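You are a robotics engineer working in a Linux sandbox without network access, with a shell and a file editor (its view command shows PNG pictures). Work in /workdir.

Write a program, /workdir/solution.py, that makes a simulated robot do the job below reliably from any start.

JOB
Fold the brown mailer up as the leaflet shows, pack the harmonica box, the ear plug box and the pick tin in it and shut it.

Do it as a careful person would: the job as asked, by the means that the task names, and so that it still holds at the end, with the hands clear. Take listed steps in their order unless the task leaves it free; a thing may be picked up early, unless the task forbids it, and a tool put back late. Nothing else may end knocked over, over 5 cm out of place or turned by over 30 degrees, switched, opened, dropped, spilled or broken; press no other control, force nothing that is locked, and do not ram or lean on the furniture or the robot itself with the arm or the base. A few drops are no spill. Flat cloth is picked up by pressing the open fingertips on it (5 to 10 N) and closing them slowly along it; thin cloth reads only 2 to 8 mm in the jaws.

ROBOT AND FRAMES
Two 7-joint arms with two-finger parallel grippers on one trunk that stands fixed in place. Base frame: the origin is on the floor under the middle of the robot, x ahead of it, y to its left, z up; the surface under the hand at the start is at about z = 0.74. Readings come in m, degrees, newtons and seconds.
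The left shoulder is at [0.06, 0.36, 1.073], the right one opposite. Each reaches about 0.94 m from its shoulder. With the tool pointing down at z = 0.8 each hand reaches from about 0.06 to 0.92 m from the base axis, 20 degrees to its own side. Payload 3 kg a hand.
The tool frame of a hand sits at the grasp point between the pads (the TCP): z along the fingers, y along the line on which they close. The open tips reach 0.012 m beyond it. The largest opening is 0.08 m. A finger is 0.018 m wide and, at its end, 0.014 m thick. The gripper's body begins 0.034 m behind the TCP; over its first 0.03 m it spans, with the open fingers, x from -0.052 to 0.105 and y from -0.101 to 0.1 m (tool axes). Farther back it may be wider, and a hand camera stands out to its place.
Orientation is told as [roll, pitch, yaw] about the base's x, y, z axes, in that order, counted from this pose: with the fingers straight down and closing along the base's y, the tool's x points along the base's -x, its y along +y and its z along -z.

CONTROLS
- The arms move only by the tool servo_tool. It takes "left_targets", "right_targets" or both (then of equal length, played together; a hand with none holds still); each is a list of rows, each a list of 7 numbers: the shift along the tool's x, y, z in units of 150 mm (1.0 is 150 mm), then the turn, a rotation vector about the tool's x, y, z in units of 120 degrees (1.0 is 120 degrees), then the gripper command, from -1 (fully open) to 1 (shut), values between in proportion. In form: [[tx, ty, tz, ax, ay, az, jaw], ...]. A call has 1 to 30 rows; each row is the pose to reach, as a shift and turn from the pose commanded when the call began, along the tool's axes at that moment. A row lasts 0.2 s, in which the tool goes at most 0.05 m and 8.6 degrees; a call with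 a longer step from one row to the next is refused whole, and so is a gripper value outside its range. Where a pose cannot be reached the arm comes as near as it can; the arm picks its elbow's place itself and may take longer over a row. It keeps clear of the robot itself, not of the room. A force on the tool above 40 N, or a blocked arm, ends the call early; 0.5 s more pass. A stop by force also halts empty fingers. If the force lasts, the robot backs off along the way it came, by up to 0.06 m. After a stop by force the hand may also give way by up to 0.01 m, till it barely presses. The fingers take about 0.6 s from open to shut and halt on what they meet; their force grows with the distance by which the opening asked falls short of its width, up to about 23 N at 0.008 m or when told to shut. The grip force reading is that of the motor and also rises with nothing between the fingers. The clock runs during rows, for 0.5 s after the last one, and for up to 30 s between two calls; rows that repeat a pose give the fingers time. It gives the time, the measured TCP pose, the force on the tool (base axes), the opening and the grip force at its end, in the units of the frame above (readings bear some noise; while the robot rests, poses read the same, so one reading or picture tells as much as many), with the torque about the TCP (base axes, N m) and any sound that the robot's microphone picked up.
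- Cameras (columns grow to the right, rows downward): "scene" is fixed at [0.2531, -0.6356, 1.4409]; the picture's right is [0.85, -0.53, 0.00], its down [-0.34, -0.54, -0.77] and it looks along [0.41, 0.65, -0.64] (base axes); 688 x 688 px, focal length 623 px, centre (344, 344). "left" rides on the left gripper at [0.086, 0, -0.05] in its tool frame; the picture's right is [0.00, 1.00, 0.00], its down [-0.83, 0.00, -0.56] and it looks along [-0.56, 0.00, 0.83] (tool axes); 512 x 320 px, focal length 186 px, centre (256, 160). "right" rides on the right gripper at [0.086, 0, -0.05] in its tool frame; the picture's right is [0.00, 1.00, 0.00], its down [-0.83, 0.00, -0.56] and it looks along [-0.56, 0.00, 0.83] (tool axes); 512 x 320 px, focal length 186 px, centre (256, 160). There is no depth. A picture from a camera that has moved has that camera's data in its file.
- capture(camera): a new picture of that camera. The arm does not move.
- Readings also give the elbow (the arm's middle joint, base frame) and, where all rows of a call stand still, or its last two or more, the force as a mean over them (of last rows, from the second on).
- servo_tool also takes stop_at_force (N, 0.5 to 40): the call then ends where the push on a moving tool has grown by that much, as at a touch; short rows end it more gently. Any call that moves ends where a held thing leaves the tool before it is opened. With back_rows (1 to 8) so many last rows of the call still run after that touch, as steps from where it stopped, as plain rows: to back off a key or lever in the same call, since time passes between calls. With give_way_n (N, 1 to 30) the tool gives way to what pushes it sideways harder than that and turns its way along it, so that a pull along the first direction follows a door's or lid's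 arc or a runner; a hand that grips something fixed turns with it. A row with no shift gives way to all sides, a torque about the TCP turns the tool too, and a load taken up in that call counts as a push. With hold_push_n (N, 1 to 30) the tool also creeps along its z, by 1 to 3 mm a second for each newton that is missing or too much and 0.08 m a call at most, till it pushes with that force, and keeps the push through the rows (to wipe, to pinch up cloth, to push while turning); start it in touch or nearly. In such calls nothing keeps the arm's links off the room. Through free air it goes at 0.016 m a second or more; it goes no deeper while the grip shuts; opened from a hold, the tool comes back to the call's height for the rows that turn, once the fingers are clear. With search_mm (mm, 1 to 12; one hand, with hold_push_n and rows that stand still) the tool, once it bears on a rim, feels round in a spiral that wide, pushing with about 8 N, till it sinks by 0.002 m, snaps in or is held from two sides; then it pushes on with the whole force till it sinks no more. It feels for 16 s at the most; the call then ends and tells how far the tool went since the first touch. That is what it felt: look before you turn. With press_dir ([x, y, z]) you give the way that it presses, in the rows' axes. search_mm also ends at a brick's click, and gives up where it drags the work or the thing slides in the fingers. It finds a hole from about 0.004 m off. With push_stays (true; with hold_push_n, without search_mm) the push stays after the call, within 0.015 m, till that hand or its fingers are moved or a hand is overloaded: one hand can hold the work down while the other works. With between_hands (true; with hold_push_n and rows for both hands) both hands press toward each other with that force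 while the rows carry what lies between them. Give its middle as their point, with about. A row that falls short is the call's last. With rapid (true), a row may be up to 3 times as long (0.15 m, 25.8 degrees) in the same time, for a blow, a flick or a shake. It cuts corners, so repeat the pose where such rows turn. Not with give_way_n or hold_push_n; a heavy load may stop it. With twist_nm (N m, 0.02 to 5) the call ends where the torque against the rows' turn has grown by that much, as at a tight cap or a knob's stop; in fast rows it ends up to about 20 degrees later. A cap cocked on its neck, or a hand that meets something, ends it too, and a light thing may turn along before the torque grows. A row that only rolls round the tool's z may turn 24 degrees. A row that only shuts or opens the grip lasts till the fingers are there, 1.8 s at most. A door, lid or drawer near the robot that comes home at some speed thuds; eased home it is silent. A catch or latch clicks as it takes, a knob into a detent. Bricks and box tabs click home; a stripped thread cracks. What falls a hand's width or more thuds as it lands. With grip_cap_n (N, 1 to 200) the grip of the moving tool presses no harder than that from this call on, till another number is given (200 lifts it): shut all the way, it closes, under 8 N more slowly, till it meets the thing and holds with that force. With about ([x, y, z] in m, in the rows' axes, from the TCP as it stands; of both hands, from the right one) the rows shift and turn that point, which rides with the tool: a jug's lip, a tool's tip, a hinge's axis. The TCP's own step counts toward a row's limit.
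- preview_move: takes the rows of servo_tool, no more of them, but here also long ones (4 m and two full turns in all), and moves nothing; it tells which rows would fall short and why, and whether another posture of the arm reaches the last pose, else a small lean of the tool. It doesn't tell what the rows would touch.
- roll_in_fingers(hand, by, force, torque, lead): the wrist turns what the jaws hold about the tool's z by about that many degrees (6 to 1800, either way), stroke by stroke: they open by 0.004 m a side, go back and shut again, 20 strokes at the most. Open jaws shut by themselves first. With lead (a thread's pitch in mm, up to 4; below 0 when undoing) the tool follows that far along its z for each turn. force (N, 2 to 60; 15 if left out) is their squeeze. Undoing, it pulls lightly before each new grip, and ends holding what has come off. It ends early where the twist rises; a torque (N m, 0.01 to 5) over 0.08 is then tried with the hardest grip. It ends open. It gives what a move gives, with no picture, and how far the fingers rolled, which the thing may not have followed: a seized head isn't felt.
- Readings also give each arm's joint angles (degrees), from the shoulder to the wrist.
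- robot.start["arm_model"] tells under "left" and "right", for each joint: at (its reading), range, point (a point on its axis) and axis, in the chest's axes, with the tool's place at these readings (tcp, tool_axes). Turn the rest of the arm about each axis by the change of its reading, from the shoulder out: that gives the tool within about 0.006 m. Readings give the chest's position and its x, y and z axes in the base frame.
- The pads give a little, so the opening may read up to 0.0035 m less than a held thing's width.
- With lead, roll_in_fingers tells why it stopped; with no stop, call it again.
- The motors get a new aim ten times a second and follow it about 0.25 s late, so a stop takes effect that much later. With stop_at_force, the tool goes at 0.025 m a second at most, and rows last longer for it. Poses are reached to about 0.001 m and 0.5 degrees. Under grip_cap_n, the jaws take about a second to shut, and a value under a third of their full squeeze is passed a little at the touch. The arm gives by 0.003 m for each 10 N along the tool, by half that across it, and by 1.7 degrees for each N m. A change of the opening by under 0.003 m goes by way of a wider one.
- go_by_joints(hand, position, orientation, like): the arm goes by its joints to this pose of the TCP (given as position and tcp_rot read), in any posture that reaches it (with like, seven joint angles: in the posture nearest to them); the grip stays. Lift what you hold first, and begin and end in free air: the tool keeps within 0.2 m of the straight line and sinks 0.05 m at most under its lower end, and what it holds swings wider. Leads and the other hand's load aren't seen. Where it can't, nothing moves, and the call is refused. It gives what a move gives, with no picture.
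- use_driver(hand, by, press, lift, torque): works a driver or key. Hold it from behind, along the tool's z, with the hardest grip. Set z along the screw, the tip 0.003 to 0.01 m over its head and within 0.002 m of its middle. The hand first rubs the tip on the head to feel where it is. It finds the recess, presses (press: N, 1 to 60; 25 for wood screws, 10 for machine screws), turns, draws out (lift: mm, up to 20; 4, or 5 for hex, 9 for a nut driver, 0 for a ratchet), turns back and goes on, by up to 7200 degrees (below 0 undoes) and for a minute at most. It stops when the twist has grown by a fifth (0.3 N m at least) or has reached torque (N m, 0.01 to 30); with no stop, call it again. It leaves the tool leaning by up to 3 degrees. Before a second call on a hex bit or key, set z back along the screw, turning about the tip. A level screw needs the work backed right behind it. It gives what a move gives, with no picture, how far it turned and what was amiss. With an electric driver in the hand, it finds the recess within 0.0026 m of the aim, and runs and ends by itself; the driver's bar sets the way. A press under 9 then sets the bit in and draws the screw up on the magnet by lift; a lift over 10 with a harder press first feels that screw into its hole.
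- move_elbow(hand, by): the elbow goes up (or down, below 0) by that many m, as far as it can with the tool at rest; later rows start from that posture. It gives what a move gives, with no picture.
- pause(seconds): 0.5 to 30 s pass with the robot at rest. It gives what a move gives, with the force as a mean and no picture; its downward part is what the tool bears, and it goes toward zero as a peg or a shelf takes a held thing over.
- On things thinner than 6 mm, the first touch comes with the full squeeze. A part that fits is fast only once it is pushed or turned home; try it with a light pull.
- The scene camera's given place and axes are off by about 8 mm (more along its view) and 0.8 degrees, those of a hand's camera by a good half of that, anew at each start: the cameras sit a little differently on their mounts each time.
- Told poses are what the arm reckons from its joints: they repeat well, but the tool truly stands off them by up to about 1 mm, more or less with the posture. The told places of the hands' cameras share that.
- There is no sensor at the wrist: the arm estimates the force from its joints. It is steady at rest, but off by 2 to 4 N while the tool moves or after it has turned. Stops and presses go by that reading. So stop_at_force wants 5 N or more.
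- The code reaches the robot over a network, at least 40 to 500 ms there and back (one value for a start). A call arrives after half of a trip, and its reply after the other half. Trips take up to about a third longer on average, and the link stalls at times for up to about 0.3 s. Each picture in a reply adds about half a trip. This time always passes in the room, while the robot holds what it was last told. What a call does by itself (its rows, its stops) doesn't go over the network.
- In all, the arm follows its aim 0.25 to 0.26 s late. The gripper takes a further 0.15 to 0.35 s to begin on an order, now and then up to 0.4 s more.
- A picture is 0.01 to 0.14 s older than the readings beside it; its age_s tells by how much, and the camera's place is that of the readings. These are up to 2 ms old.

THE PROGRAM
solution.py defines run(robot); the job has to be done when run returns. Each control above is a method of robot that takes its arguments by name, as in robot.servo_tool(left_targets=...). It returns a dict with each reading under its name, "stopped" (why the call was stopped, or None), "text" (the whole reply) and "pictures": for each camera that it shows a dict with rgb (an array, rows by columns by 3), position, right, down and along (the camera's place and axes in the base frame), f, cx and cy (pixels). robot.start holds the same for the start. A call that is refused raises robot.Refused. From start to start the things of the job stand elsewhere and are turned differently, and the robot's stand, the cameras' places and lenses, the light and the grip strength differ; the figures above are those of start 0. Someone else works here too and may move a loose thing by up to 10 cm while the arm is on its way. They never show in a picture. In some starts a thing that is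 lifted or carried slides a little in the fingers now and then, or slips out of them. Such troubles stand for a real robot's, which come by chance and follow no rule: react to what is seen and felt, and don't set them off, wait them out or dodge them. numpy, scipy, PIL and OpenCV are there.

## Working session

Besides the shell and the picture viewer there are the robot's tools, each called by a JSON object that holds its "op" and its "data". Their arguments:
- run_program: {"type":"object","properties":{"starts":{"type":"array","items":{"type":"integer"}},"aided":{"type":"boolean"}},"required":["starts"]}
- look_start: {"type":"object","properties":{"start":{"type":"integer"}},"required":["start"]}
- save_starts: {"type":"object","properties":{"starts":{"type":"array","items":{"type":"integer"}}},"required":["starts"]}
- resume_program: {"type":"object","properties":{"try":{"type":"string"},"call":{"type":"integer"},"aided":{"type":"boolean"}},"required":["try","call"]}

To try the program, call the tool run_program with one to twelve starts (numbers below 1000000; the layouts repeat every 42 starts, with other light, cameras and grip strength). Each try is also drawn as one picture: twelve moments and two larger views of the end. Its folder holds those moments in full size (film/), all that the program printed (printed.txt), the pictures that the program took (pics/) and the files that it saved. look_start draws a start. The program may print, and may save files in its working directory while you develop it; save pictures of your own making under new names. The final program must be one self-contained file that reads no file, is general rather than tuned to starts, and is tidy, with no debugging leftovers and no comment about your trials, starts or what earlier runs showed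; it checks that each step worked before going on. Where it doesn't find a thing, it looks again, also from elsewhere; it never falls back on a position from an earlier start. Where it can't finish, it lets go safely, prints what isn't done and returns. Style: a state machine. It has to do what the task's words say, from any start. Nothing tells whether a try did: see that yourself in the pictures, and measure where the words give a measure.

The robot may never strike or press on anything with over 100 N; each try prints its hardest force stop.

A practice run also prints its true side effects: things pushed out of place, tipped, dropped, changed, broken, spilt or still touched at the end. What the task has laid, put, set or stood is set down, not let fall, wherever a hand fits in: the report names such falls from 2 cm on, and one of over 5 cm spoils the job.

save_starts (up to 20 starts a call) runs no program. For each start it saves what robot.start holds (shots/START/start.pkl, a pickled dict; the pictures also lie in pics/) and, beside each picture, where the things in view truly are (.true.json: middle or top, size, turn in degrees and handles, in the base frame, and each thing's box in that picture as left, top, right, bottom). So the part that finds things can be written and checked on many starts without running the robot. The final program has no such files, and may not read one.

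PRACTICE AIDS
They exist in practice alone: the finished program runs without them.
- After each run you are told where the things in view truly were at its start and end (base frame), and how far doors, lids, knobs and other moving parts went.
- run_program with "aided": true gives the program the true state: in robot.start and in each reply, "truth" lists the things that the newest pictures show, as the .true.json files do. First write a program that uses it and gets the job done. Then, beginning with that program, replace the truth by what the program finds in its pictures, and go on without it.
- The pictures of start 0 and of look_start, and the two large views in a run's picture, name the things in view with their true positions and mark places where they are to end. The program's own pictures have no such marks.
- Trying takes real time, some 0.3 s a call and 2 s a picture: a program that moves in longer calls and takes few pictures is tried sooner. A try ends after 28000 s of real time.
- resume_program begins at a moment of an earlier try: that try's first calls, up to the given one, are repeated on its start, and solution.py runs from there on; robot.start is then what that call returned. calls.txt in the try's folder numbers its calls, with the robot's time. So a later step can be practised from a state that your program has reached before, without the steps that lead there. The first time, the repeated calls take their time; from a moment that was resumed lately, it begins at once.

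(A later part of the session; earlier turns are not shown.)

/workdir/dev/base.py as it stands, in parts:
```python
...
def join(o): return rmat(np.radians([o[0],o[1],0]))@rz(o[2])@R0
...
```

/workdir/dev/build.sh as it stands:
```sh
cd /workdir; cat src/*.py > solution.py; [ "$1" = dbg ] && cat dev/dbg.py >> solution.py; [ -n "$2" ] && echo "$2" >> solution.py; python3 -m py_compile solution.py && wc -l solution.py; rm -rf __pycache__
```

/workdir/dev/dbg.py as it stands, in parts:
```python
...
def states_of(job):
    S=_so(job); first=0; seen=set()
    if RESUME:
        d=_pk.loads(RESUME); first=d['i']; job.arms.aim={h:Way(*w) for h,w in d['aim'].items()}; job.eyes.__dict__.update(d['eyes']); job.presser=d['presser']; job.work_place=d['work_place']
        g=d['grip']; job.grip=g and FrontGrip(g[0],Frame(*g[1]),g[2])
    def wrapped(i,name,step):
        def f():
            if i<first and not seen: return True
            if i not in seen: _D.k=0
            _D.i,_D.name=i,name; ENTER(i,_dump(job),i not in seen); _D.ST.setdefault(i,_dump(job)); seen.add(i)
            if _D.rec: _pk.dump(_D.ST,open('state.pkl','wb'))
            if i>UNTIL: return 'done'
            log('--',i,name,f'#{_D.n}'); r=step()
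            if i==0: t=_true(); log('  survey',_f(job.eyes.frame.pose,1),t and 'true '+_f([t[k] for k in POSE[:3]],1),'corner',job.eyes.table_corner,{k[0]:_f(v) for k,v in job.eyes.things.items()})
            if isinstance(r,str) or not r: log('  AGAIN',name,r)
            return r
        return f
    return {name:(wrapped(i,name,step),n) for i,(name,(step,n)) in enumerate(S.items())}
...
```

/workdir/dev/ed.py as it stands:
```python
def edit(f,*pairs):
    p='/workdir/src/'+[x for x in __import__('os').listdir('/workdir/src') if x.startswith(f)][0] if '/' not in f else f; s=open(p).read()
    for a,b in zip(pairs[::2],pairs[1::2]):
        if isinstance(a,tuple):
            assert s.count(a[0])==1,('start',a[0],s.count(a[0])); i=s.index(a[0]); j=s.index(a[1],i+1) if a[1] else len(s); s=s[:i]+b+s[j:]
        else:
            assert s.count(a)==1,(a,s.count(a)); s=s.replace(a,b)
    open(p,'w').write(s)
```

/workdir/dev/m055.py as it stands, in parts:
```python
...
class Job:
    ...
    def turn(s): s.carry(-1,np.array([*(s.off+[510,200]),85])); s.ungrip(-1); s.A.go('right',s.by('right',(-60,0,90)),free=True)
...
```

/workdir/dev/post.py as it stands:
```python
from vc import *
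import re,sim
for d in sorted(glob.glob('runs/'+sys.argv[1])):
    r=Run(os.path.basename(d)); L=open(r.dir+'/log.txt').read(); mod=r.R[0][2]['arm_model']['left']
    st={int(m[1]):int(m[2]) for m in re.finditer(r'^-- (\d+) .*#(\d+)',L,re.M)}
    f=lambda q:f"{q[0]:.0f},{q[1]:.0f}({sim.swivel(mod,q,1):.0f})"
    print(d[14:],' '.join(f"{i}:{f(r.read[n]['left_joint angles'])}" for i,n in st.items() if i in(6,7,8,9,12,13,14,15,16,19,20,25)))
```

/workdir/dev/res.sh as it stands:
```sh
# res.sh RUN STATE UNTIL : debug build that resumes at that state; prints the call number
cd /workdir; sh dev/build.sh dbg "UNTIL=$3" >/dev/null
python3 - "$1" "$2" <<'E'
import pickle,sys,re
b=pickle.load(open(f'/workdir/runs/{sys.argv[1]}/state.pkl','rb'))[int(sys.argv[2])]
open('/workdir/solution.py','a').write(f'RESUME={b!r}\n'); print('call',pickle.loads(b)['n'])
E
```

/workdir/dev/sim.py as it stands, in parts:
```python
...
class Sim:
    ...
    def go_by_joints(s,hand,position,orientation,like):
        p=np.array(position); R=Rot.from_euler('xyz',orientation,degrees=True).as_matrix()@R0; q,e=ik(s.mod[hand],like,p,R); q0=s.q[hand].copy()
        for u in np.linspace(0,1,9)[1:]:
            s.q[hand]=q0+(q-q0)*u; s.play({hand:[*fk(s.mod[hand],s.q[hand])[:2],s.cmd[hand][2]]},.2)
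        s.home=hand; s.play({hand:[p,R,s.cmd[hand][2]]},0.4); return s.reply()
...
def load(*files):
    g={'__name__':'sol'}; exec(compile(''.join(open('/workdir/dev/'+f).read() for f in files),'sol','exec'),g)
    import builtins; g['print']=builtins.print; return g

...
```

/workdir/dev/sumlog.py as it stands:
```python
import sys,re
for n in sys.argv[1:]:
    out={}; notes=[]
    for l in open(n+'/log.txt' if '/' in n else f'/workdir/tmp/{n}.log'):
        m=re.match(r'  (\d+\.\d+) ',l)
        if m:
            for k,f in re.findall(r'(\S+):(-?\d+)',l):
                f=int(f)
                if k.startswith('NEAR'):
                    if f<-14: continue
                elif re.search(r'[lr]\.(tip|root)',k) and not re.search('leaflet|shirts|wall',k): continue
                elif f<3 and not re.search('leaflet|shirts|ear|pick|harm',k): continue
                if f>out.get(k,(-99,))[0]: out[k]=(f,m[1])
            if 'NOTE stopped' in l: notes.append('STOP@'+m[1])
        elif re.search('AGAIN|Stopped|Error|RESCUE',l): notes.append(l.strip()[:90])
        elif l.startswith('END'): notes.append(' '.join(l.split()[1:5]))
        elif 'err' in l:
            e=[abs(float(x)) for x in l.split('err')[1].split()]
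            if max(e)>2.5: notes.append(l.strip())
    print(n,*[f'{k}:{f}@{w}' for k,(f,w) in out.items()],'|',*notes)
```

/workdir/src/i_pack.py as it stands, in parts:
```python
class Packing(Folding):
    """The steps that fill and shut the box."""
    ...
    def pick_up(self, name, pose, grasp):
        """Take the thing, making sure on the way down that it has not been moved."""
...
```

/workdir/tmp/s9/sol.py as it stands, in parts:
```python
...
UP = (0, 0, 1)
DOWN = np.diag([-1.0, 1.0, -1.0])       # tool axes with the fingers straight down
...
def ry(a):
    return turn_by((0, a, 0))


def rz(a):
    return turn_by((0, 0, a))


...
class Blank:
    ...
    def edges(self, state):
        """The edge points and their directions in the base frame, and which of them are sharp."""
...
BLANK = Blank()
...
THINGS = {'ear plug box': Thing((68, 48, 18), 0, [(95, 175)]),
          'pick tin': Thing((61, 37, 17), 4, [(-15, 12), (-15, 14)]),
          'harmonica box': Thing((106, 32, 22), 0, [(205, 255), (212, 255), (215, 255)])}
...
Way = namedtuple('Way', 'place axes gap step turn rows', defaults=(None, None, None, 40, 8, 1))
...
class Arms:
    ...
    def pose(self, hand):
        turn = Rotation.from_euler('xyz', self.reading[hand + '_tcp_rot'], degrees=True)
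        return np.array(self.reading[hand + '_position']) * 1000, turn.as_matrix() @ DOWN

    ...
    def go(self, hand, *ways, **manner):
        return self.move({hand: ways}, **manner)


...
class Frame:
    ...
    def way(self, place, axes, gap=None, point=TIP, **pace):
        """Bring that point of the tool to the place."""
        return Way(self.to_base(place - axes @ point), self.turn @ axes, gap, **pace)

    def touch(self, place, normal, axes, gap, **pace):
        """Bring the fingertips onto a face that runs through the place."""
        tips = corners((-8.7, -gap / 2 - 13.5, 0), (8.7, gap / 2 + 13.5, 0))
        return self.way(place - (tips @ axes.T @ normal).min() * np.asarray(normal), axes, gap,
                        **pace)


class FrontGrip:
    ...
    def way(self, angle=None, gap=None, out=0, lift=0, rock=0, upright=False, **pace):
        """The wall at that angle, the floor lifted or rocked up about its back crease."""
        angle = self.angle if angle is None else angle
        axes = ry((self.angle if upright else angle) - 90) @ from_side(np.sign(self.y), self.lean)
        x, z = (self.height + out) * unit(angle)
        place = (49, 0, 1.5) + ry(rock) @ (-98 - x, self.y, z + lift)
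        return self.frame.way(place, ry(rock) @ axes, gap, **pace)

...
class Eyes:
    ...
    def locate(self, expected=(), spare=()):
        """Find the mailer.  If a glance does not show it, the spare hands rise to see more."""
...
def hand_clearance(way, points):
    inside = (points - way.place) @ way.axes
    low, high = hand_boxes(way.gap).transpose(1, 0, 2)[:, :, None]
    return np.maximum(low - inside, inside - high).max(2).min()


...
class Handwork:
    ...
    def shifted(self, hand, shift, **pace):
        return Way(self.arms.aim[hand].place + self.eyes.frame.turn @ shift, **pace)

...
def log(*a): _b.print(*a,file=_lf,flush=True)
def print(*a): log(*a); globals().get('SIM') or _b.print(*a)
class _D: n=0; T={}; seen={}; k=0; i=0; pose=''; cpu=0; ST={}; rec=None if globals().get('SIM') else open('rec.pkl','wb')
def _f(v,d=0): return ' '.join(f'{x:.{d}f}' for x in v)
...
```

```bash
cd /workdir; python3 dev/sumlog.py runs/061_* | sed -E 's/loc #[0-9]+ q=[0-9.]+ v2 [0-9.]+s moved [-0-9]+ [-0-9]+ [-0-9]+ err [-0-9.]+ [-0-9.]+ [-0-9.]+ //g' | cut -c1-260; dev/py dev/post.py '061*' | cut -c1-200; for s in 195 204; do grep -A30 "^-- 14" runs/061_start$s/log.txt | grep -E "NOTE|^--" | cut -c1-260; done; grep -A40 -m1 "^-- 23" runs/061_start182/log.txt | cut -c1-200
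```

```text
runs/061_start170 | STOP@11.3 STOP@13.3 STOP@15.12 AGAIN pack the pick tin False FW=89 BW=91 LID=92 TF=88
runs/061_start171 | AGAIN pack the pick tin False STOP@22.16 AGAIN pack the pick tin False FW=89 BW=91 LID=92 TF=88
runs/061_start182 | STOP@11.3 STOP@13.3 STOP@23.7 AGAIN pack the harmonica box False STOP@23.13 STOP@23.14 STOP@23.15 Stopped at "pack the harmonica box": a hand is blocked. FW=91 BW=85 LID=-70 TF=69
runs/061_start192 | STOP@11.3 STOP@13.3 STOP@16.16 AGAIN pack the pick tin False AGAIN pack the pick tin False AGAIN pack the pick tin False FW=89 BW=91 LID=92 TF=88
runs/061_start195 | STOP@11.3 STOP@13.3 Stopped at "roll in the left wall": a pose is out of reach. FW=68 BW=85 LID=1 TF=1
runs/061_start196 | STOP@11.3 STOP@13.3 STOP@15.11 STOP@15.13 STOP@22.7 AGAIN pack the pick tin False FW=89 BW=91 LID=92 TF=88
runs/061_start202 | STOP@11.3 STOP@13.3 STOP@15.11 STOP@15.13 STOP@16.15 FW=90 BW=91 LID=92 TF=88
runs/061_start203 | AGAIN pry up the front wall False STOP@11.3 STOP@15.12 AGAIN pack the pick tin False FW=90 BW=91 LID=92 TF=88
runs/061_start204 | STOP@13.3 Stopped at "roll in the left wall": a pose is out of reach. FW=68 BW=85 LID=1 TF=1
runs/061_start205 | AGAIN pry up the front wall False STOP@11.3 FW=90 BW=91 LID=92 TF=88
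runs/061_start206 | STOP@11.3 STOP@13.3 FW=90 BW=91 LID=92 TF=88
runs/061_start207 | STOP@11.3 STOP@16.15 STOP@16.17 STOP@16.18 AGAIN pack the pick tin False AGAIN pack the harmonica box False FW=89 BW=91 LID=92 TF=88
170 6:24,-5(3) 7:11,23(-12) 8:18,35(-24) 9:21,-4(2) 12:41,13(-6) 13:38,2(-1) 14:-11,34(-12) 15:-78,-13(-12) 16:-11,4(1) 19:-31,31(2) 20:-16,4(-0) 25:-13,14(3)
171 6:-84,5(5) 7:-72,40(31) 8:-49,37(13) 9:-78,7(6) 12:-63,17(14) 13:-68,6(4) 14:-85,51(33) 15:-77,2(1) 16:-33,4(2) 19:-60,40(15) 20:-44,12(3) 25:-30,19(9)
182 6:25,-5(3) 7:11,23(-12) 8:18,35(-23) 9:25,-4(2) 12:45,13(-7) 13:44,2(-1) 14:-8,35(-14) 15:-78,-11(-10) 16:-10,4(1) 19:-31,30(2) 20:-16,4(-0)
192 6:-85,7(7) 7:-72,43(35) 8:-49,35(14) 9:-80,6(5) 12:-57,20(16) 13:-64,8(6) 14:-85,52(38) 15:-53,1(1) 16:-11,5(1) 19:-43,36(7) 20:-27,11(0) 25:-18,14(4)
195 6:-51,7(4) 7:-53,36(19) 8:-34,36(5) 9:-49,8(3) 12:-32,16(10) 13:-32,4(2) 14:-62,37(18) 15:-95,-16(-16)
196 6:-23,0(0) 7:-31,24(5) 8:-16,32(-3) 9:-24,2(0) 12:-11,13(4) 13:-12,4(1) 14:-39,35(3) 15:-102,-12(-12) 16:-93,-29(-28) 19:-155,-58(-47) 20:-128,-47(-48) 25:-116,-44(-41)
202 6:-75,3(2) 7:-69,35(24) 8:-45,35(7) 9:-67,6(3) 12:-56,17(12) 13:-58,8(5) 14:-70,46(21) 15:-45,4(1) 16:-14,5(1) 19:-46,40(6) 20:-29,16(-0) 25:-14,15(3)
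203 6:-26,4(1) 7:-35,29(8) 8:-19,35(-2) 9:-29,5(1) 12:-17,16(6) 13:-18,7(1) 14:-41,37(5) 15:-24,3(0) 16:7,8(-0) 19:-30,36(2) 20:-15,12(-1) 25:-6,14(1)
204 6:-72,7(6) 7:-65,41(32) 8:-44,34(14) 9:-69,6(4) 12:-47,22(17) 13:-54,9(7) 14:-76,48(33) 15:-110,-14(-14)
205 6:-30,2(1) 7:-34,27(7) 8:-19,31(-3) 9:-28,3(1) 12:-15,15(5) 13:-16,6(1) 14:-40,36(4) 15:-24,2(0) 16:9,7(-0) 19:-28,35(-0) 20:-12,11(-2) 25:-4,17(1)
206 6:46,-7(6) 7:18,32(-24) 8:17,46(-38) 9:-3,-0(0) 12:11,9(-2) 13:6,1(-0) 14:-29,36(-7) 15:-88,-9(-8) 16:-32,0(0) 19:-51,34(8) 20:-35,7(1) 25:-27,15(7)
207 6:26,-2(2) 7:6,29(-18) 8:10,45(-34) 9:-11,2(-0) 12:1,10(-1) 13:-2,2(-0) 14:-35,37(-6) 15:-92,-6(-6) 16:-38,1(1) 19:-60,38(14) 20:-44,9(2) 25:-37,17(8)
-- 14 straighten the back wall #128
-- 15 roll in the left wall #135
  15.11 #148 t=403 L21 r3[-7 -2 8] LI=62 | 504 226 1 0 NOTE left hand OOR: row 15 (row 15: the arm would meet the other arm; short by 0.004 m and 2.0 degrees)
  15.12 #149 t=405 L19[2 8 2] r3[-7 -2 8] LT=95 LI=67 | 504 225 1 0 NOTE left hand OOR: row 3 (row 3: the arm would meet the other arm; short by 0.003 m and 1.0 degrees)
  15.14 #151 t=409 L20 r3[-6 -2 9] LT=97 LI=64 | 505 225 1 0 NOTE left hand OOR: row 3 (row 3: the arm would meet the other arm; short by 0.005 m and 1.0 degrees)
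  15.15 #152 t=410 L20 r3[-6 -2 9]  NOTE left hand OOR: row 3 (row 3: the arm would meet the other arm; short by 0.004 m and 1.0 degrees)
-- 14 straighten the back wall #115
-- 15 roll in the left wall #122
  15.11 #135 t=377 L28 r3[1 -4 13] LI=50 NOTE left hand OOR: row 13 (row 13: the arm would meet the other arm; short by 0.004 m and 3.0 degrees)
  15.12 #136 t=378 L19[4 8 2] r3[0 -6 13] LI=65 | 523 231 -1 0 NOTE left hand OOR: row 2 (row 2: the arm would meet the other arm; short by 0.003 m and 2.0 degrees)
  15.14 #138 t=383 L20[0 8 -1] r3[1 -4 13] LT=97 LI=64 NOTE left hand OOR: row 3 (row 3: the arm would meet the other arm; short by 0.005 m and 2.0 degrees)
  15.15 #139 t=385 L20[-3 4 9] r3[2 -4 12]  | 524 231 -1 0 NOTE left hand OOR: row 5 (row 5: the arm would meet the other arm; short by 0.004 m and 1.0 degrees)
-- 23 pack the harmonica box #255
  23.1 #256 t=636 l50 R80 
  thing harmonica box 479 -147 90 true 478 -147 751 90 0
  23.2 #258 t=637 l50 R56 
  23.3 #259 t=638 l50 R56 
  thing harmonica box 479 -146 90 true 478 -147 751 90 0
  23.4 #261 t=640 l50 R56 
  thing harmonica box 479 -146 90 true 478 -147 751 90 0
  23.5 #263 t=643 l50 R56 
  23.6 #264 t=644 l50 R32 
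  23.7 #265 t=649 l50 R0  NOTE heard: thud NOTE stopped in row 17 (right hand): the held thing left the tool
  23.8 #266 t=655 l50 R0 
  loc #268 q=0.60 v2 0.3s moved 0 0 -0 err 1.5 0.2 0.1
  23.9 #269 t=657 l50 R80 
  AGAIN pack the harmonica box False
-- 23 pack the harmonica box #270
  23.10 #271 t=661 l50 R80 
  thing harmonica box 481 104 27 true 480 100 751 21 0
  23.11 #273 t=664 l50 R80 
  23.12 #274 t=666 l50 R80 
  thing harmonica box 482 99 22 true 480 100 751 21 0
  23.13 #276 t=667 l50 R80 FW=91 | 480 201 85 0 NOTE stopped in row 4 (right hand): the force on the tool passed its limit at 52 N 
  23.14 #277 t=672 l50 R80  | 480 203 85 0 NOTE stopped in row 21 (right hand): the force on the tool passed its limit at 42 N 
  23.15 #278 t=677 l50 R80  | 479 204 85 0 NOTE stopped in row 22 (right hand): the force on the tool passed its limit at 42 N 
Stopped at "pack the harmonica box": a hand is blocked.
Not done: pack the harmonica box, bring the lid over, tuck the flap in, press the lid shut, take the hands away
  23.16 #279 t=680 L60 r80  | 479 203 85 0
  23.17 #280 t=684 l60 R80 
END FW=91 BW=85 LID=-70 TF=69 LFE=89 LBE=89 LW=94 LO=90 LT=82 LI=97 RFE=89 RBE=89 RW=94 RO=90 RT=82 RI=98
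```

```bash
cd /workdir && cat dev/post.py; cat > dev/jl.py <<'EOF'
import pickle,sys,numpy as np
def recs(d):
    f=open(f'/workdir/runs/{d}/rec.pkl','rb')
    while True:
        try: yield pickle.load(f)
        except EOFError: return
if __name__=='__main__':
  d,a,b=sys.argv[1],int(sys.argv[2]),int(sys.argv[3]); f=lambda v,s=1:' '.join('%.0f'%(x*s) for x in v); last=None
  for n,(c,k,r) in enumerate(recs(d)):
    if a<=n<=b and c not in('capture','pause'):
        R=f(r['right_joint angles'])+' e '+f(r['right_elbow'],1000)
        print(n,c[:2],'L',f(r['left_joint angles']),'e',f(r['left_elbow'],1000),'p',f(r['left_position'],1000),*(['R',R] if n in(a,b) else []))
EOF
dev/py dev/jl.py 061_start204 119 136; echo; dev/py dev/jl.py 061_start195 132 149 | sed -n '1,3p;$p'; grep -m1 "^-- 15" runs/061_start205/log.txt
```

```text
from vc import *
import re,sim
for d in sorted(glob.glob('runs/'+sys.argv[1])):
    r=Run(os.path.basename(d)); L=open(r.dir+'/log.txt').read(); mod=r.R[0][2]['arm_model']['left']
    st={int(m[1]):int(m[2]) for m in re.finditer(r'^-- (\d+) .*#(\d+)',L,re.M)}
    f=lambda q:f"{q[0]:.0f},{q[1]:.0f}({sim.swivel(mod,q,1):.0f})"
    print(d[14:],' '.join(f"{i}:{f(r.read[n]['left_joint angles'])}" for i,n in st.items() if i in(6,7,8,9,12,13,14,15,16,19,20,25)))
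119 se L -74 3 61 138 -5 41 -11 e 145 396 1386 p 539 472 942 R -70 -75 110 109 117 64 -101 e 26 -40 1129
120 go L -110 -14 97 137 21 43 -29 e 166 306 1377 p 538 472 942
123 se L -109 -14 97 137 21 43 -29 e 166 306 1377 p 538 472 942
124 se L -109 -14 97 137 21 43 -29 e 166 306 1377 p 538 472 942
125 se L -109 -14 96 137 21 43 -29 e 166 306 1377 p 538 473 942
126 se L -151 -46 125 124 71 70 -75 e 322 292 1256 p 519 512 779
127 se L -151 -46 125 124 71 69 -75 e 322 292 1256 p 519 512 779
128 se L -145 -44 125 128 73 67 -73 e 308 271 1266 p 520 470 779
129 se L -145 -44 125 128 73 67 -73 e 308 270 1266 p 519 469 779
130 se L -118 -26 111 138 66 60 -56 e 206 250 1343 p 518 355 869
131 se L -118 -26 111 138 66 60 -56 e 206 250 1344 p 518 355 869
134 se L -123 -34 123 137 78 58 -61 e 235 219 1310 p 516 320 809
135 se L -106 -41 120 138 70 41 -43 e 196 150 1283 p 516 310 795
136 se L -107 -42 120 138 70 41 -44 e 198 151 1282 p 516 313 795 R -72 -74 111 108 115 67 -99 e 39 -40 1134

132 se L -49 -3 36 143 3 40 -15 e 130 367 1392 p 514 465 942 R -64 -82 105 114 123 72 -99 e -5 -41 1093
133 go L -95 -16 83 142 24 43 -30 e 148 290 1380 p 514 465 941
136 se L -95 -16 83 142 24 42 -30 e 148 290 1380 p 514 465 941
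149 se L -106 -37 122 142 68 36 -39 e 189 162 1298 p 496 305 793 R -67 -81 105 112 121 75 -98 e 8 -39 1099
-- 15 roll in the left wall #131
```

```bash
cd /workdir && cat > solution.py <<'EOF'
def run(robot):
    for p in ([.538,.472,.942],[.485,.58,.942],[.565,.51,.942],[.50,.42,.942]):
        o=[]
        for like in ([-70,15,55,142,-15,45,-60],[-80,7,65,141,-10,43,-8],[-60,5,45,141,-8,43,-10],[-90,15,75,141,-20,43,0]):
            try:
                r=robot.go_by_joints(hand='left',position=p,orientation=[0,0,0],like=like)
                q=r['left_joint angles']; o.append('%.0f,%.0f,%.0f;%.0f;%.0f'%(q[0],q[1],q[2],q[4],q[6]))
            except robot.Refused as e: o.append(str(e)[:40])
        print(p[:2],' | '.join(o))
EOF
```

```text
(no output)
```

{"op": "resume_program", "data": {"try": "061_start204", "call": 119}}

```text
start 204: the program ran to its end; ended at 376 s after 16 calls; force stops 0; side effects: mailer front is still touched; picture: runs/062_start204/film.png
truly, at the start (base frame, m): brown mailer middle [0.545, 0.105, 0.741], turned -83.0 degrees; harmonica box middle [0.641, -0.188, 0.751], turned -14.0 degrees; brown mailer inside top [0.549, 0.105, 0.743], turned -83.0 degrees; ear plug box middle [0.459, -0.184, 0.749], turned -162.0 degrees; pick tin middle [0.458, -0.087, 0.748], turned -134.0 degrees; folded blue baby shirt middle [0.595, -0.345, 0.77], turned -89.0 degrees; brown mailer left front ear middle [0.449, 0.2, 0.741], turned to -0.0 degrees (shut 90.0, open 0.0); brown mailer left outer wall middle [0.53, 0.229, 0.741], turned to -0.0 degrees (shut 90.0, open 0.0); brown mailer left wall top middle [0.525, 0.268, 0.741], turned to 0.0 degrees (shut 90.0, open 0.0); brown mailer left inner wall middle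 [0.52, 0.307, 0.741], turned to 0.0 degrees (shut 90.0, open 0.0); folded grey baby shirt middle [0.603, -0.342, 0.75], turned -91.0 degrees; brown mailer left back ear middle [0.615, 0.221, 0.741], turned to 0.0 degrees (shut 90.0, open 0.0); brown mailer front wall middle [0.461, 0.094, 0.741], turned to -0.0 degrees (shut 90.0, open 0.0); brown mailer back wall middle [0.63, 0.116, 0.741], turned to -0.0 degrees (shut 90.0, open 0.0); brown mailer right inner wall middle [0.571, -0.097, 0.741], turned to 0.0 degrees (shut 90.0, open 0.0); mailer leaflet middle [0.831, -0.301, 0.873], turned -88.0 degrees
truly, at the end (base frame, m): brown mailer middle [0.524, 0.232, 0.741], turned -91.0 degrees; harmonica box middle [0.641, -0.188, 0.751], turned -14.0 degrees; brown mailer inside top [0.528, 0.232, 0.743], turned -91.0 degrees; ear plug box middle [0.459, -0.184, 0.749], turned -162.0 degrees; pick tin middle [0.458, -0.087, 0.748], turned -134.0 degrees; brown mailer right front ear middle [0.494, 0.147, 0.778], turned to 88.5 degrees (shut 90.0, open 0.0); brown mailer front wall middle [0.473, 0.232, 0.778], turned to 86.3 degrees (shut 90.0, open 0.0); brown mailer right back ear middle [0.551, 0.143, 0.776], turned to 80.9 degrees (shut 90.0, open 0.0); brown mailer right outer wall middle [0.523, 0.107, 0.742], turned to 0.1 degrees (shut 90.0, open 0.0); brown mailer right lid wing middle [0.57, 0.128, 0.861], turned to -1.1 degrees (shut 90.0, open 0.0); brown mailer back wall middle [0.573, 0.231, 0.778], turned to 90.7 degrees (shut 90.0, open 0.0); brown mailer lid middle [0.571, 0.231, 0.862], turned to 1.4 degrees (shut 90.0, open 0.0); brown mailer right wall top middle [0.523, 0.067, 0.742], turned to -0.2 degrees (shut 90.0, open 0.0); brown mailer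 left lid wing middle [0.573, 0.335, 0.861], turned to -1.2 degrees (shut 90.0, open 0.0); brown mailer left front ear middle [0.496, 0.317, 0.778], turned to 88.6 degrees (shut 90.0, open 0.0); brown mailer right inner wall middle [0.522, 0.028, 0.742], turned to 0.1 degrees (shut 90.0, open 0.0)
truly, parts that move: brown mailer left front ear turns from 90 (shut) to 0 (open) degrees: -0 at the start, -0 to 150.4 on the way, 88.6 at the end; brown mailer left outer wall turns from 90 (shut) to 0 (open) degrees: -0 at the start, -0 to 0.5 on the way, 0.1 at the end; brown mailer left wall top turns from 90 (shut) to 0 (open) degrees: 0 at the start, -0.4 to 0 on the way, -0.4 at the end; brown mailer left inner wall turns from 90 (shut) to 0 (open) degrees: 0 at the start, -0.3 to 0 on the way, -0.3 at the end; brown mailer left back ear turns from 90 (shut) to 0 (open) degrees: 0 at the start, -46.3 to 139.4 on the way, 81.1 at the end; brown mailer front wall turns from 90 (shut) to 0 (open) degrees: -0 at the start, -0 to 117.6 on the way, 86.3 at the end; brown mailer back wall turns from 90 (shut) to 0 (open) degrees: -0 at the start, -0 to 153 on the way, 90.7 at the end; brown mailer right inner wall turns from 90 (shut) to 0 (open) degrees: 0 at the start, -0.2 to 0.6 on the way, 0.1 at the end
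[0.538, 0.472] -109,-15,96;22;-29 | -77,3,63;-5;-10 | -68,2,55;-3;-11 | -94,9,81;-14;-3
[0.485, 0.58] -68,-0,40;1;-28 | -68,-1,40;1;-28 | -68,-1,40;1;-28 | -90,-1,63;2;-28
[0.565, 0.51] -31,7,14;-3;-15 | -74,13,58;-16;-6 | -54,8,37;-7;-12 | -82,17,66;-22;-1
[0.5, 0.42] -77,-16,71;23;-25 | -67,-11,60;15;-19 | -44,-7,36;7;-13 | -109,29,100;-40;21
```

```bash
cd /workdir && cat > solution.py <<'EOF'
def run(robot):
    resets=[[25,-4,-40,141,0,43,-15],[-85,4,70,141,0,43,-15]]; k=0
    for y in (.42,.47,.52,.585):
        o=[]
        for x in (.485,.50,.52,.54,.565,.59):
            try:
                k+=1
                robot.go_by_joints(hand='left',position=[x,y,.942],orientation=[0,0,0],like=resets[k%2])
                r=robot.go_by_joints(hand='left',position=[x,y,.942],orientation=[0,0,0],like=[-55,5,40,141,-8,43,-10])
                q=r['left_joint angles']; o.append('%.0f,%.0f'%(q[0],q[1]))
            except robot.Refused as e: o.append(str(e)[:40])
        k+=1; print(y,' | '.join(o))
EOF
```

```text
(no output)
```

{"op": "resume_program", "data": {"try": "061_start204", "call": 119}}

```text
start 204: the program ran to its end; ended at 465 s after 48 calls; force stops 0; side effects: mailer front is still touched; picture: runs/063_start204/film.png
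truly, at the start (base frame, m): brown mailer middle [0.545, 0.105, 0.741], turned -83.0 degrees; harmonica box middle [0.641, -0.188, 0.751], turned -14.0 degrees; brown mailer inside top [0.549, 0.105, 0.743], turned -83.0 degrees; ear plug box middle [0.459, -0.184, 0.749], turned -162.0 degrees; pick tin middle [0.458, -0.087, 0.748], turned -134.0 degrees; folded blue baby shirt middle [0.595, -0.345, 0.77], turned -89.0 degrees; brown mailer left front ear middle [0.449, 0.2, 0.741], turned to -0.0 degrees (shut 90.0, open 0.0); brown mailer left outer wall middle [0.53, 0.229, 0.741], turned to -0.0 degrees (shut 90.0, open 0.0); brown mailer left wall top middle [0.525, 0.268, 0.741], turned to 0.0 degrees (shut 90.0, open 0.0); brown mailer left inner wall middle [0.52, 0.307, 0.741], turned to 0.0 degrees (shut 90.0, open 0.0); folded grey baby shirt middle [0.603, -0.342, 0.75], turned -91.0 degrees; brown mailer left back ear middle [0.615, 0.221, 0.741], turned to 0.0 degrees (shut 90.0, open 0.0); brown mailer front wall middle [0.461, 0.094, 0.741], turned to -0.0 degrees (shut 90.0, open 0.0); brown mailer back wall middle [0.63, 0.116, 0.741], turned to -0.0 degrees (shut 90.0, open 0.0); brown mailer right inner wall middle [0.571, -0.097, 0.741], turned to 0.0 degrees (shut 90.0, open 0.0); mailer leaflet middle [0.831, -0.301, 0.873], turned -88.0 degrees
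truly, at the end (base frame, m): brown mailer middle [0.524, 0.232, 0.741], turned -90.0 degrees; harmonica box middle [0.641, -0.188, 0.751], turned -14.0 degrees; ear plug box middle [0.459, -0.184, 0.749], turned -162.0 degrees; pick tin middle [0.458, -0.087, 0.748], turned -134.0 degrees; brown mailer right front ear middle [0.493, 0.147, 0.778], turned to 88.4 degrees (shut 90.0, open 0.0); brown mailer front wall middle [0.472, 0.233, 0.778], turned to 86.6 degrees (shut 90.0, open 0.0); brown mailer right back ear middle [0.55, 0.144, 0.776], turned to 80.8 degrees (shut 90.0, open 0.0); brown mailer right outer wall middle [0.523, 0.107, 0.742], turned to 0.1 degrees (shut 90.0, open 0.0); brown mailer right lid wing middle [0.57, 0.128, 0.861], turned to -1.0 degrees (shut 90.0, open 0.0); brown mailer back wall middle [0.572, 0.232, 0.778], turned to 90.6 degrees (shut 90.0, open 0.0); brown mailer lid middle [0.57, 0.232, 0.862], turned to 1.3 degrees (shut 90.0, open 0.0); brown mailer right wall top middle [0.522, 0.068, 0.742], turned to -0.2 degrees (shut 90.0, open 0.0); brown mailer left front ear middle [0.495, 0.318, 0.778], turned to 88.5 degrees (shut 90.0, open 0.0); brown mailer right inner wall middle [0.522, 0.029, 0.742], turned to 0.1 degrees (shut 90.0, open 0.0); brown mailer left back ear middle [0.552, 0.32, 0.776], turned to 81.0 degrees (shut 90.0, open 0.0); brown mailer tuck flap middle [0.567, 0.232, 0.942], turned to 0.8 degrees (shut 90.0, open 0.0)
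truly, parts that move: brown mailer left front ear turns from 90 (shut) to 0 (open) degrees: -0 at the start, -0 to 88.6 on the way, 88.5 at the end; brown mailer left outer wall turns from 90 (shut) to 0 (open) degrees: -0 at the start, -0 to -0 on the way, -0 at the end; brown mailer left wall top turns from 90 (shut) to 0 (open) degrees: 0 at the start, 0 to 0 on the way, 0 at the end; brown mailer left inner wall turns from 90 (shut) to 0 (open) degrees: 0 at the start, 0 to 0 on the way, 0 at the end; brown mailer left back ear turns from 90 (shut) to 0 (open) degrees: 0 at the start, 0 to 81.2 on the way, 81 at the end; brown mailer front wall turns from 90 (shut) to 0 (open) degrees: -0 at the start, -0 to 86.6 on the way, 86.6 at the end; brown mailer back wall turns from 90 (shut) to 0 (open) degrees: -0 at the start, -0 to 90.7 on the way, 90.6 at the end; brown mailer right inner wall turns from 90 (shut) to 0 (open) degrees: 0 at the start, 0 to 0.1 on the way, 0.1 at the end
0.42 -39,-9 | -43,-7 | -43,-3 | -8,0 | -48,6 | -44,10
0.47 -41,-7 | -48,-5 | -40,-2 | -63,3 | -49,7 | -45,11
0.52 -52,-5 | -42,-2 | -73,1 | -50,4 | -52,9 | -48,13
0.585 0,-0 | -72,3 | -62,6 | -58,9 | -50,12 | -54,16
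```

```bash
cd /workdir && cat > /tmp/e.py <<'EOF'
from ed import edit
edit('f_', "LEFT_ELBOW_OUT = [-70, 15, 55, 142, -15, 45, -60]   #", "LEFT_ELBOW_OUT = [-55, 5, 40, 141, -8, 43, -10]     #")
edit('i_', '''    def lay_in_box(self, name):''', '''    def drag_from_box(self, name, pose):
        """Draw a thing away from the front wall, with the fingertips pressing on its top."""
        frame, top = self.eyes.frame, THINGS[name].size[2]
        x, y, _ = (pose - frame.pose) @ frame.turn

        def tips(z, **pace):
            return frame.touch((min(x + 8, -66), y, top + z), UP, ry(-15) @ DOWN, 0, **pace)

        self.go('right', tips(110), tips(15, step=20), free=True)
        self.go('right', tips(-2.5, step=2), insist=False)
        start = self.arms.pose('right')[0] - (0, 0, 2.5)
        end = start - (175 + x) * frame.turn[:, 0]
        self.go('right', Way(start), Way(end, step=8), Way(end + (0, 0, 110)), free=True)
        self.eyes.things[name] = np.r_[end[:2], 0]

    def lay_in_box(self, name):''',
'''        if not self.pick_up(name, pose, grasp):
            return False
''', '''        if hand_clearance(grasp, BLANK.edges(self.eyes.state)[0]) < 5:
            self.drag_from_box(name, pose)
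            return False
        if not self.pick_up(name, pose, grasp):
            return False
''', "(partial(job.pack, name), 7)", "(partial(job.pack, name), 9)")
EOF
dev/py /tmp/e.py; sed -i "s/job.arms.aim={h:Way(\*w) for h,w in d\['aim'\].items()};/job.arms.aim=job.arms.aim if globals().get('NOAIM') else {h:Way(*w) for h,w in d['aim'].items()};/" dev/dbg.py; grep -c NOAIM dev/dbg.py; sh dev/res.sh 061_start182 23 99; echo NOAIM=1 >> solution.py; for f in $(grep -lE "^  2[123]\..*left the tool" runs/0[56]*/log.txt); do echo $f; grep -B4 -A9 -E "^  2[123]\..*left the tool" $f | grep -E "thing|left the" | cut -c1-120 | head -3; done
```

```text
1
call 255
runs/057_start106/log.txt
  thing harmonica box 665 -144 8 true 663 -144 751 8 0
  22.7 #254 t=597 l50 R0  NOTE heard: thud NOTE stopped in row 14 (right hand): the held thing left the tool
  thing harmonica box None true 616 -6 751 3 0
runs/057_start89/log.txt
  thing pick tin 511 48 178 true 510 44 748 178 0
  21.42 #318 t=723 l50 R0  NOTE stopped in row 8 (right hand): the held thing left the tool
  thing pick tin 470 63 146 true 469 62 748 144 0
runs/059_start176/log.txt
  thing ear plug box 365 -59 85 true 365 -59 749 85 0
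  21.12 #226 t=584 l50 R0  NOTE heard: thud NOTE stopped in row 12 (right hand): the held thing left the tool
  thing ear plug box 374 -30 86 true 374 -31 749 86 0
runs/061_start171/log.txt
  thing pick tin 655 29 136 true 652 32 748 135 0
  22.16 #246 t=581 l50 R0  NOTE stopped in row 10 (right hand): the held thing left the tool
  thing pick tin 655 79 79 true 655 76 748 -100 0
runs/061_start182/log.txt
  thing harmonica box 479 -146 90 true 478 -147 751 90 0
  23.7 #265 t=649 l50 R0  NOTE heard: thud NOTE stopped in row 17 (right hand): the held thing left the tool
  thing harmonica box 481 104 27 true 480 100 751 21 0
runs/061_start196/log.txt
  thing pick tin 672 -146 153 true 666 -144 748 153 0
  22.7 #238 t=558 l50 R0  NOTE heard: thud NOTE stopped in row 19 (right hand): the held thing left the tool
  thing pick tin 597 26 162 true 596 22 748 159 0
```

{"op": "resume_program", "data": {"try": "061_start182", "call": 270, "aided": true}}

```text
start 182: the program ran to its end; ended at 766 s after 49 calls; force stops 0; side effects: none; picture: runs/064_start182/film.png
truly, at the start (base frame, m): brown mailer middle [0.538, 0.067, 0.741], turned 15.0 degrees; harmonica box middle [0.481, -0.146, 0.751], turned 87.0 degrees; brown mailer inside top [0.537, 0.071, 0.743], turned 15.0 degrees; ear plug box middle [0.358, -0.156, 0.749], turned -72.0 degrees; pick tin middle [0.587, -0.135, 0.748], turned -30.0 degrees; brown mailer right lid wing middle [0.595, 0.256, 0.741], turned to 0.0 degrees (shut 90.0, open 0.0); brown mailer lid middle [0.495, 0.231, 0.741], turned to -0.0 degrees (shut 90.0, open 0.0); folded blue baby shirt middle [0.495, -0.345, 0.77], turned -89.0 degrees; brown mailer right back ear middle [0.62, 0.176, 0.741],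 turned to 0.0 degrees (shut 90.0, open 0.0); brown mailer back wall middle [0.516, 0.15, 0.741], turned to -0.0 degrees (shut 90.0, open 0.0); brown mailer tuck flap middle [0.474, 0.308, 0.741], turned to -0.0 degrees (shut 90.0, open 0.0); folded grey baby shirt middle [0.503, -0.342, 0.75], turned -91.0 degrees; brown mailer right outer wall middle [0.659, 0.099, 0.741], turned to -0.0 degrees (shut 90.0, open 0.0); brown mailer left lid wing middle [0.395, 0.203, 0.741], turned to 0.0 degrees (shut 90.0, open 0.0); brown mailer left back ear middle [0.414, 0.121, 0.741], turned to 0.0 degrees (shut 90.0, open 0.0); brown mailer right wall top middle [0.698, 0.11, 0.741], turned to 0.0 degrees (shut 90.0, open 0.0)
truly, at the end (base frame, m): brown mailer lid middle [0.48, 0.204, 0.812], turned to 91.9 degrees (shut 90.0, open 0.0); brown mailer left wall top middle [0.395, 0.209, 0.815], turned to 82.4 degrees (shut 90.0, open 0.0); brown mailer back wall middle [0.484, 0.251, 0.778], turned to 90.8 degrees (shut 90.0, open 0.0); brown mailer right wall top middle [0.565, 0.197, 0.815], turned to 81.7 degrees (shut 90.0, open 0.0); brown mailer left lid wing middle [0.406, 0.212, 0.786], turned to 94.1 degrees (shut 90.0, open 0.0); brown mailer left inner wall middle [0.399, 0.209, 0.78], turned to 97.0 degrees (shut 90.0, open 0.0); brown mailer left outer wall middle [0.392, 0.209, 0.778], turned to 89.7 degrees (shut 90.0, open 0.0); brown mailer right inner wall middle [0.561, 0.197, 0.78], turned to 97.7 degrees (shut 90.0, open 0.0); brown mailer right outer wall middle [0.569, 0.197, 0.778], turned to 89.7 degrees (shut 90.0, open 0.0); brown mailer tuck flap middle [0.477, 0.157, 0.777], turned to 87.7 degrees (shut 90.0, open 0.0); brown mailer front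 wall middle [0.477, 0.154, 0.778], turned to 89.6 degrees (shut 90.0, open 0.0); folded blue baby shirt middle [0.495, -0.345, 0.77], turned -89.0 degrees; folded grey baby shirt middle [0.503, -0.342, 0.75], turned -91.0 degrees; mailer leaflet middle [0.749, -0.264, 0.873], turned -89.0 degrees
truly, parts that move: brown mailer right lid wing turns from 90 (shut) to 0 (open) degrees: 0 at the start, -1.5 to 159.3 on the way, 93.9 at the end; brown mailer lid turns from 90 (shut) to 0 (open) degrees: -0 at the start, -113.5 to 92 on the way, 91.9 at the end; brown mailer right back ear turns from 90 (shut) to 0 (open) degrees: 0 at the start, -41.9 to 141.6 on the way, 89.4 at the end; brown mailer back wall turns from 90 (shut) to 0 (open) degrees: -0 at the start, -0 to 151.9 on the way, 90.8 at the end; brown mailer tuck flap turns from 90 (shut) to 0 (open) degrees: -0 at the start, -0 to 127.8 on the way, 87.7 at the end; brown mailer right outer wall turns from 90 (shut) to 0 (open) degrees: -0 at the start, -1.9 to 90.3 on the way, 89.7 at the end; brown mailer left lid wing turns from 90 (shut) to 0 (open) degrees: 0 at the start, -1.6 to 160.1 on the way, 94.1 at the end; brown mailer left back ear turns from 90 (shut) to 0 (open) degrees: 0 at the start, -41.9 to 142.4 on the way, 89.4 at the end
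The mailer is folded, packed and shut.
```

```bash
cd /workdir && head -42 runs/064_start182/log.txt | cut -c1-150; echo; grep -A60 -m1 "^-- 22" runs/061_start192/log.txt | grep -E "thing|AGAIN|NOTE|\[" | cut -c1-130; grep -A30 -m1 "^-- 23" runs/061_start207/log.txt | grep -E "thing|AGAIN|NOTE" | cut -c1-130;  grep -B3 -A3 "passed its limit" runs/061_start207/log.txt | cut -c1-170
```

```text
-- 23 pack the harmonica box #0
  23.1 #1 t=661 l50 R80 FW=87 BW=86 LID=-70 TF=69 LW=94 RBE=89 RW=94 RT=81 | 480 200 85 0
  thing harmonica box 480 105 27 true 480 100 751 21 0
  23.2 #3 t=664 l50 R0 LFE=89 LO=90 LT=82 LI=97 RFE=89 RO=90 RI=98
  23.3 #4 t=667 l50 R0[-2 -3 9] 
  23.4 #5 t=670 l50 R0 
  AGAIN pack the harmonica box False
-- 23 pack the harmonica box #5
  23.5 #6 t=672 l50 R80 
  thing harmonica box 475 23 22 true 473 23 751 22 0
  23.6 #8 t=675 l50 R56 
  23.7 #9 t=676 l50 R56 
  thing harmonica box 475 23 22 true 473 23 751 22 0
  23.8 #11 t=678 l50 R56 
  thing harmonica box 475 23 22 true 473 23 751 22 0
  23.9 #13 t=680 l50 R56 
  23.10 #14 t=682 l50 R32 
  23.11 #15 t=685 l50 R32 
  loc #17 q=0.55 v2 0.2s moved 0 0 0 err 1.4 0.1 0.1
  thing harmonica box 481 194 175 true 479 194 854 -5 0
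  23.12 #18 t=688 l50 R32 
  23.13 #19 t=691 l50 R41 
  23.14 #20 t=692 l50 R80 
-- 24 bring the lid over #21
  24.1 #22 t=696 l50 R80 LBE=89
  24.2 #23 t=700 l50 r80 
  24.3 #24 t=707 L60 R60 
  24.4 #25 t=708 L60 R60 
  loc #27 q=0.57 v2 0.2s moved 0 0 -0 err 1.6 0.2 0.0
  24.5 #28 t=711 L60 R60 
  24.6 #29 t=714 l60 R60[-0 -3 11] 
  24.7 #30 t=718 L60 r60[-1 -1 12] FW=90 BW=91 LID=41
  24.8 #31 t=722 l60 r60[-1 -1 11] 
  24.9 #32 t=725 l60 R60 
  loc #34 q=0.51 v2 0.2s moved 0 0 0 err 1.6 0.2 0.1
  meas LID=39 true 40
-- 25 tuck the flap in #34
  25.1 #35 t=727 L60 r60  | 480 199 85 0
  25.2 #36 t=731 l60 R59 TF=128 | 480 200 85 0
  25.3 #37 t=734 L60[-0 7 3] R60 LID=58 TF=111 | 481 199 85 0
  25.4 #38 t=736 l60 R60 FW=81 TF=102 | 481 198 85 0
  loc #40 q=0.53 v2 0.2s moved 1 -1 0 err 1.3 1.1 0.1

  thing pick tin 648 -55 54 true 647 -54 748 -125 0
  thing pick tin 650 -56 55 true 647 -54 748 -125 0
  thing pick tin 652 -57 54 true 647 -54 748 -125 0
  AGAIN pack the pick tin False
  thing pick tin 526 -10 137 true 525 -11 748 -44 0
  thing pick tin 527 -14 136 true 525 -11 748 -44 0
  thing pick tin None true 489 -55 748 -42 0
  AGAIN pack the pick tin False
  thing pick tin 489 -56 138 true 489 -55 748 -42 0
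  thing pick tin 491 -55 138 true 489 -55 748 -42 0
  thing pick tin 492 -53 138 true 489 -55 748 -42 0
  AGAIN pack the pick tin False
  thing pick tin 527 -8 136 true 526 -9 748 -45 0
  thing pick tin 529 -12 134 true 526 -9 748 -45 0
  thing pick tin 531 -13 134 true 526 -9 748 -45 0
  thing pick tin 507 199 84 true 507 194 856 84 0
  thing harmonica box 554 -143 178 true 553 -143 751 178 0
  thing harmonica box 555 -144 178 true 553 -143 751 178 0
  thing harmonica box 548 -35 172 true 547 -34 751 172 0
  thing harmonica box 549 -37 172 true 547 -34 751 172 0
  thing harmonica box 549 -37 171 true 547 -34 751 172 0
  AGAIN pack the harmonica box False
  thing harmonica box 607 -49 -1 true 606 -48 751 179 0
  thing harmonica box 607 -50 178 true 606 -48 751 179 0
  thing harmonica box 607 -49 179 true 606 -48 751 179 0
  thing harmonica box 480 223 175 true 480 224 854 175 0
  16.15 #160 t=457 l3 R23 RI=64 NOTE stopped in row 16 (right hand): the held thing left the tool
  16.16 #161 t=459 L3[-3 -4 13] R20 RT=88 RI=77 | 472 325 1 0
  16.17 #162 t=462 l3 R12 RT=70 RI=107 | 473 324 0 0 NOTE stopped in row 7 (right hand): the held thing left the tool
  16.18 #163 t=465 L3 R9  NOTE stopped in row 12 (left hand): the force on the tool passed its limit at 40 N 
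  16.19 #164 t=469 L3[0 -3 14] R9 RI=110 | 473 323 0 0
  16.20 #165 t=470 l3[1 -2 14] R9 
  16.21 #166 t=472 l3[-0 -3 14] R10[-3 -2 18] RT=82 RI=98 NOTE heard: click
```

```bash
cd /workdir && cat > dev/drop.txt <<'EOF'
_lay=Packing.lay_in_box
def _dlay(self,name):
    if name not in DROP: return _lay(self,name)
    x,y,yaw=DROP.pop(name)
    self.go('right', self.shifted('right',(0,0,105)), self.eyes.frame.way((x,y,115), rz(yaw)@DOWN, step=30), free=True)
    self.go('right', Way(gap=80,rows=4)); self.go('right', self.eyes.frame.way((4,0,115),DOWN), free=True); self.eyes.locate()
    t=_D.T.get(name); log('  DROPPED',name,_f((np.array(t['centre'])*1000-self.eyes.frame.origin)@self.eyes.frame.turn),'yaw',t['yaw'],'tilt',t.get('tilt'))
Packing.lay_in_box=_dlay
_lib=Packing.lies_in_box
def _dlib(self,name):
    r=_lib(self,name); t=_D.T.get(name); log('  IN BOX',name,r,_f((np.array(t['centre'])*1000-self.eyes.frame.origin)@self.eyes.frame.turn),'yaw',t['yaw'],'tilt',t.get('tilt')); return r
Packing.lies_in_box=_dlib
EOF
sh dev/res.sh 061_start206 21 99; cat dev/drop.txt >> solution.py; echo "DROP={'ear plug box':(-40,10,10),'pick tin':(-56,-25,-20),'harmonica box':(-52,0,-70)}" >> solution.py
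```

```text
call 210
```

{"op": "resume_program", "data": {"try": "061_start206", "call": 210, "aided": true}}

```text
start 206: the program ran to its end; ended at 808 s after 160 calls; force stops 0; side effects: none; picture: runs/065_start206/film.png
truly, at the start (base frame, m): brown mailer middle [0.49, 0.21, 0.741], turned -66.0 degrees; harmonica box middle [0.436, -0.121, 0.751], turned 168.0 degrees; brown mailer inside top [0.494, 0.212, 0.743], turned -66.0 degrees; ear plug box middle [0.364, -0.041, 0.749], turned -80.0 degrees; pick tin middle [0.53, -0.071, 0.748], turned -101.0 degrees; mailer leaflet middle [0.749, -0.225, 0.873], turned -90.0 degrees; folded blue baby shirt middle [0.495, -0.295, 0.77], turned -89.0 degrees; brown mailer right inner wall middle [0.574, 0.024, 0.741], turned to 0.0 degrees (shut 90.0, open 0.0); folded grey baby shirt middle [0.503, -0.292, 0.75], turned -91.0 degrees; brown mailer left back ear middle [0.523, 0.342, 0.741], turned to 0.0 degrees (shut 90.0, open 0.0); brown mailer left outer wall middle [0.439, 0.324, 0.741], turned to -0.0 degrees (shut 90.0, open 0.0); brown mailer left wall top middle [0.422, 0.36, 0.741], turned to 0.0 degrees (shut 90.0, open 0.0); brown mailer right wall top middle [0.558, 0.06, 0.741], turned to 0.0 degrees (shut 90.0, open 0.0); brown mailer back wall middle [0.568, 0.245, 0.741], turned to -0.0 degrees (shut 90.0, open 0.0); brown mailer left inner wall middle [0.406, 0.396, 0.741], turned to 0.0 degrees (shut 90.0, open 0.0); brown mailer left front ear middle [0.37, 0.273, 0.741], turned to -0.0 degrees (shut 90.0, open 0.0)
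truly, at the end (base frame, m): brown mailer middle [0.479, 0.2, 0.741], turned -5.0 degrees; harmonica box middle [0.474, 0.148, 0.825], turned -166.0 degrees; brown mailer inside top [0.48, 0.204, 0.743], turned -5.0 degrees; ear plug box middle [0.463, 0.174, 0.777], turned -91.0 degrees; pick tin middle [0.509, 0.19, 0.751], turned -88.0 degrees; brown mailer right lid wing middle [0.565, 0.286, 0.852], turned to 89.1 degrees (shut 90.0, open 0.0); brown mailer tuck flap middle [0.493, 0.349, 0.872], turned to 69.5 degrees (shut 90.0, open 0.0); brown mailer left lid wing middle [0.412, 0.299, 0.852], turned to 93.3 degrees (shut 90.0, open 0.0); brown mailer lid middle [0.488, 0.301, 0.827], turned to -69.6 degrees (shut 90.0, open 0.0); brown mailer right wall top middle [0.564, 0.193, 0.815], turned to 81.1 degrees (shut 90.0, open 0.0); brown mailer left wall top middle [0.395, 0.208, 0.815], turned to 81.9 degrees (shut 90.0, open 0.0); brown mailer back wall middle [0.484, 0.252, 0.778], turned to 85.1 degrees (shut 90.0, open 0.0); brown mailer right inner wall middle [0.561, 0.193, 0.78], turned to 98.3 degrees (shut 90.0, open 0.0); brown mailer front wall middle [0.475, 0.149, 0.778], turned to 86.7 degrees (shut 90.0, open 0.0); brown mailer right back ear middle [0.567, 0.223, 0.778], turned to 89.4 degrees (shut 90.0, open 0.0); brown mailer right outer wall middle [0.568, 0.193, 0.778], turned to 89.6 degrees (shut 90.0, open 0.0)
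truly, parts that move: brown mailer right inner wall turns from 90 (shut) to 0 (open) degrees: 0 at the start, -1.6 to 111.9 on the way, 98.3 at the end; brown mailer left back ear turns from 90 (shut) to 0 (open) degrees: 0 at the start, -39.9 to 140.3 on the way, 89.4 at the end; brown mailer left outer wall turns from 90 (shut) to 0 (open) degrees: -0 at the start, -3.3 to 90.3 on the way, 89.6 at the end; brown mailer left wall top turns from 90 (shut) to 0 (open) degrees: 0 at the start, -2.8 to 96.7 on the way, 81.9 at the end; brown mailer right wall top turns from 90 (shut) to 0 (open) degrees: 0 at the start, -1.7 to 98.6 on the way, 81.1 at the end; brown mailer back wall turns from 90 (shut) to 0 (open) degrees: -0 at the start, -0 to 151.4 on the way, 85.1 at the end; brown mailer left inner wall turns from 90 (shut) to 0 (open) degrees: 0 at the start, -2.6 to 112 on the way, 97.5 at the end; brown mailer left front ear turns from 90 (shut) to 0 (open) degrees: -0 at the start, -0 to 147.4 on the way, 89.4 at the end
Stopped at "pack the harmonica box": it did not work in 9 tries.
Not done: pack the harmonica box, bring the lid over, tuck the flap in, press the lid shut, take the hands away
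```

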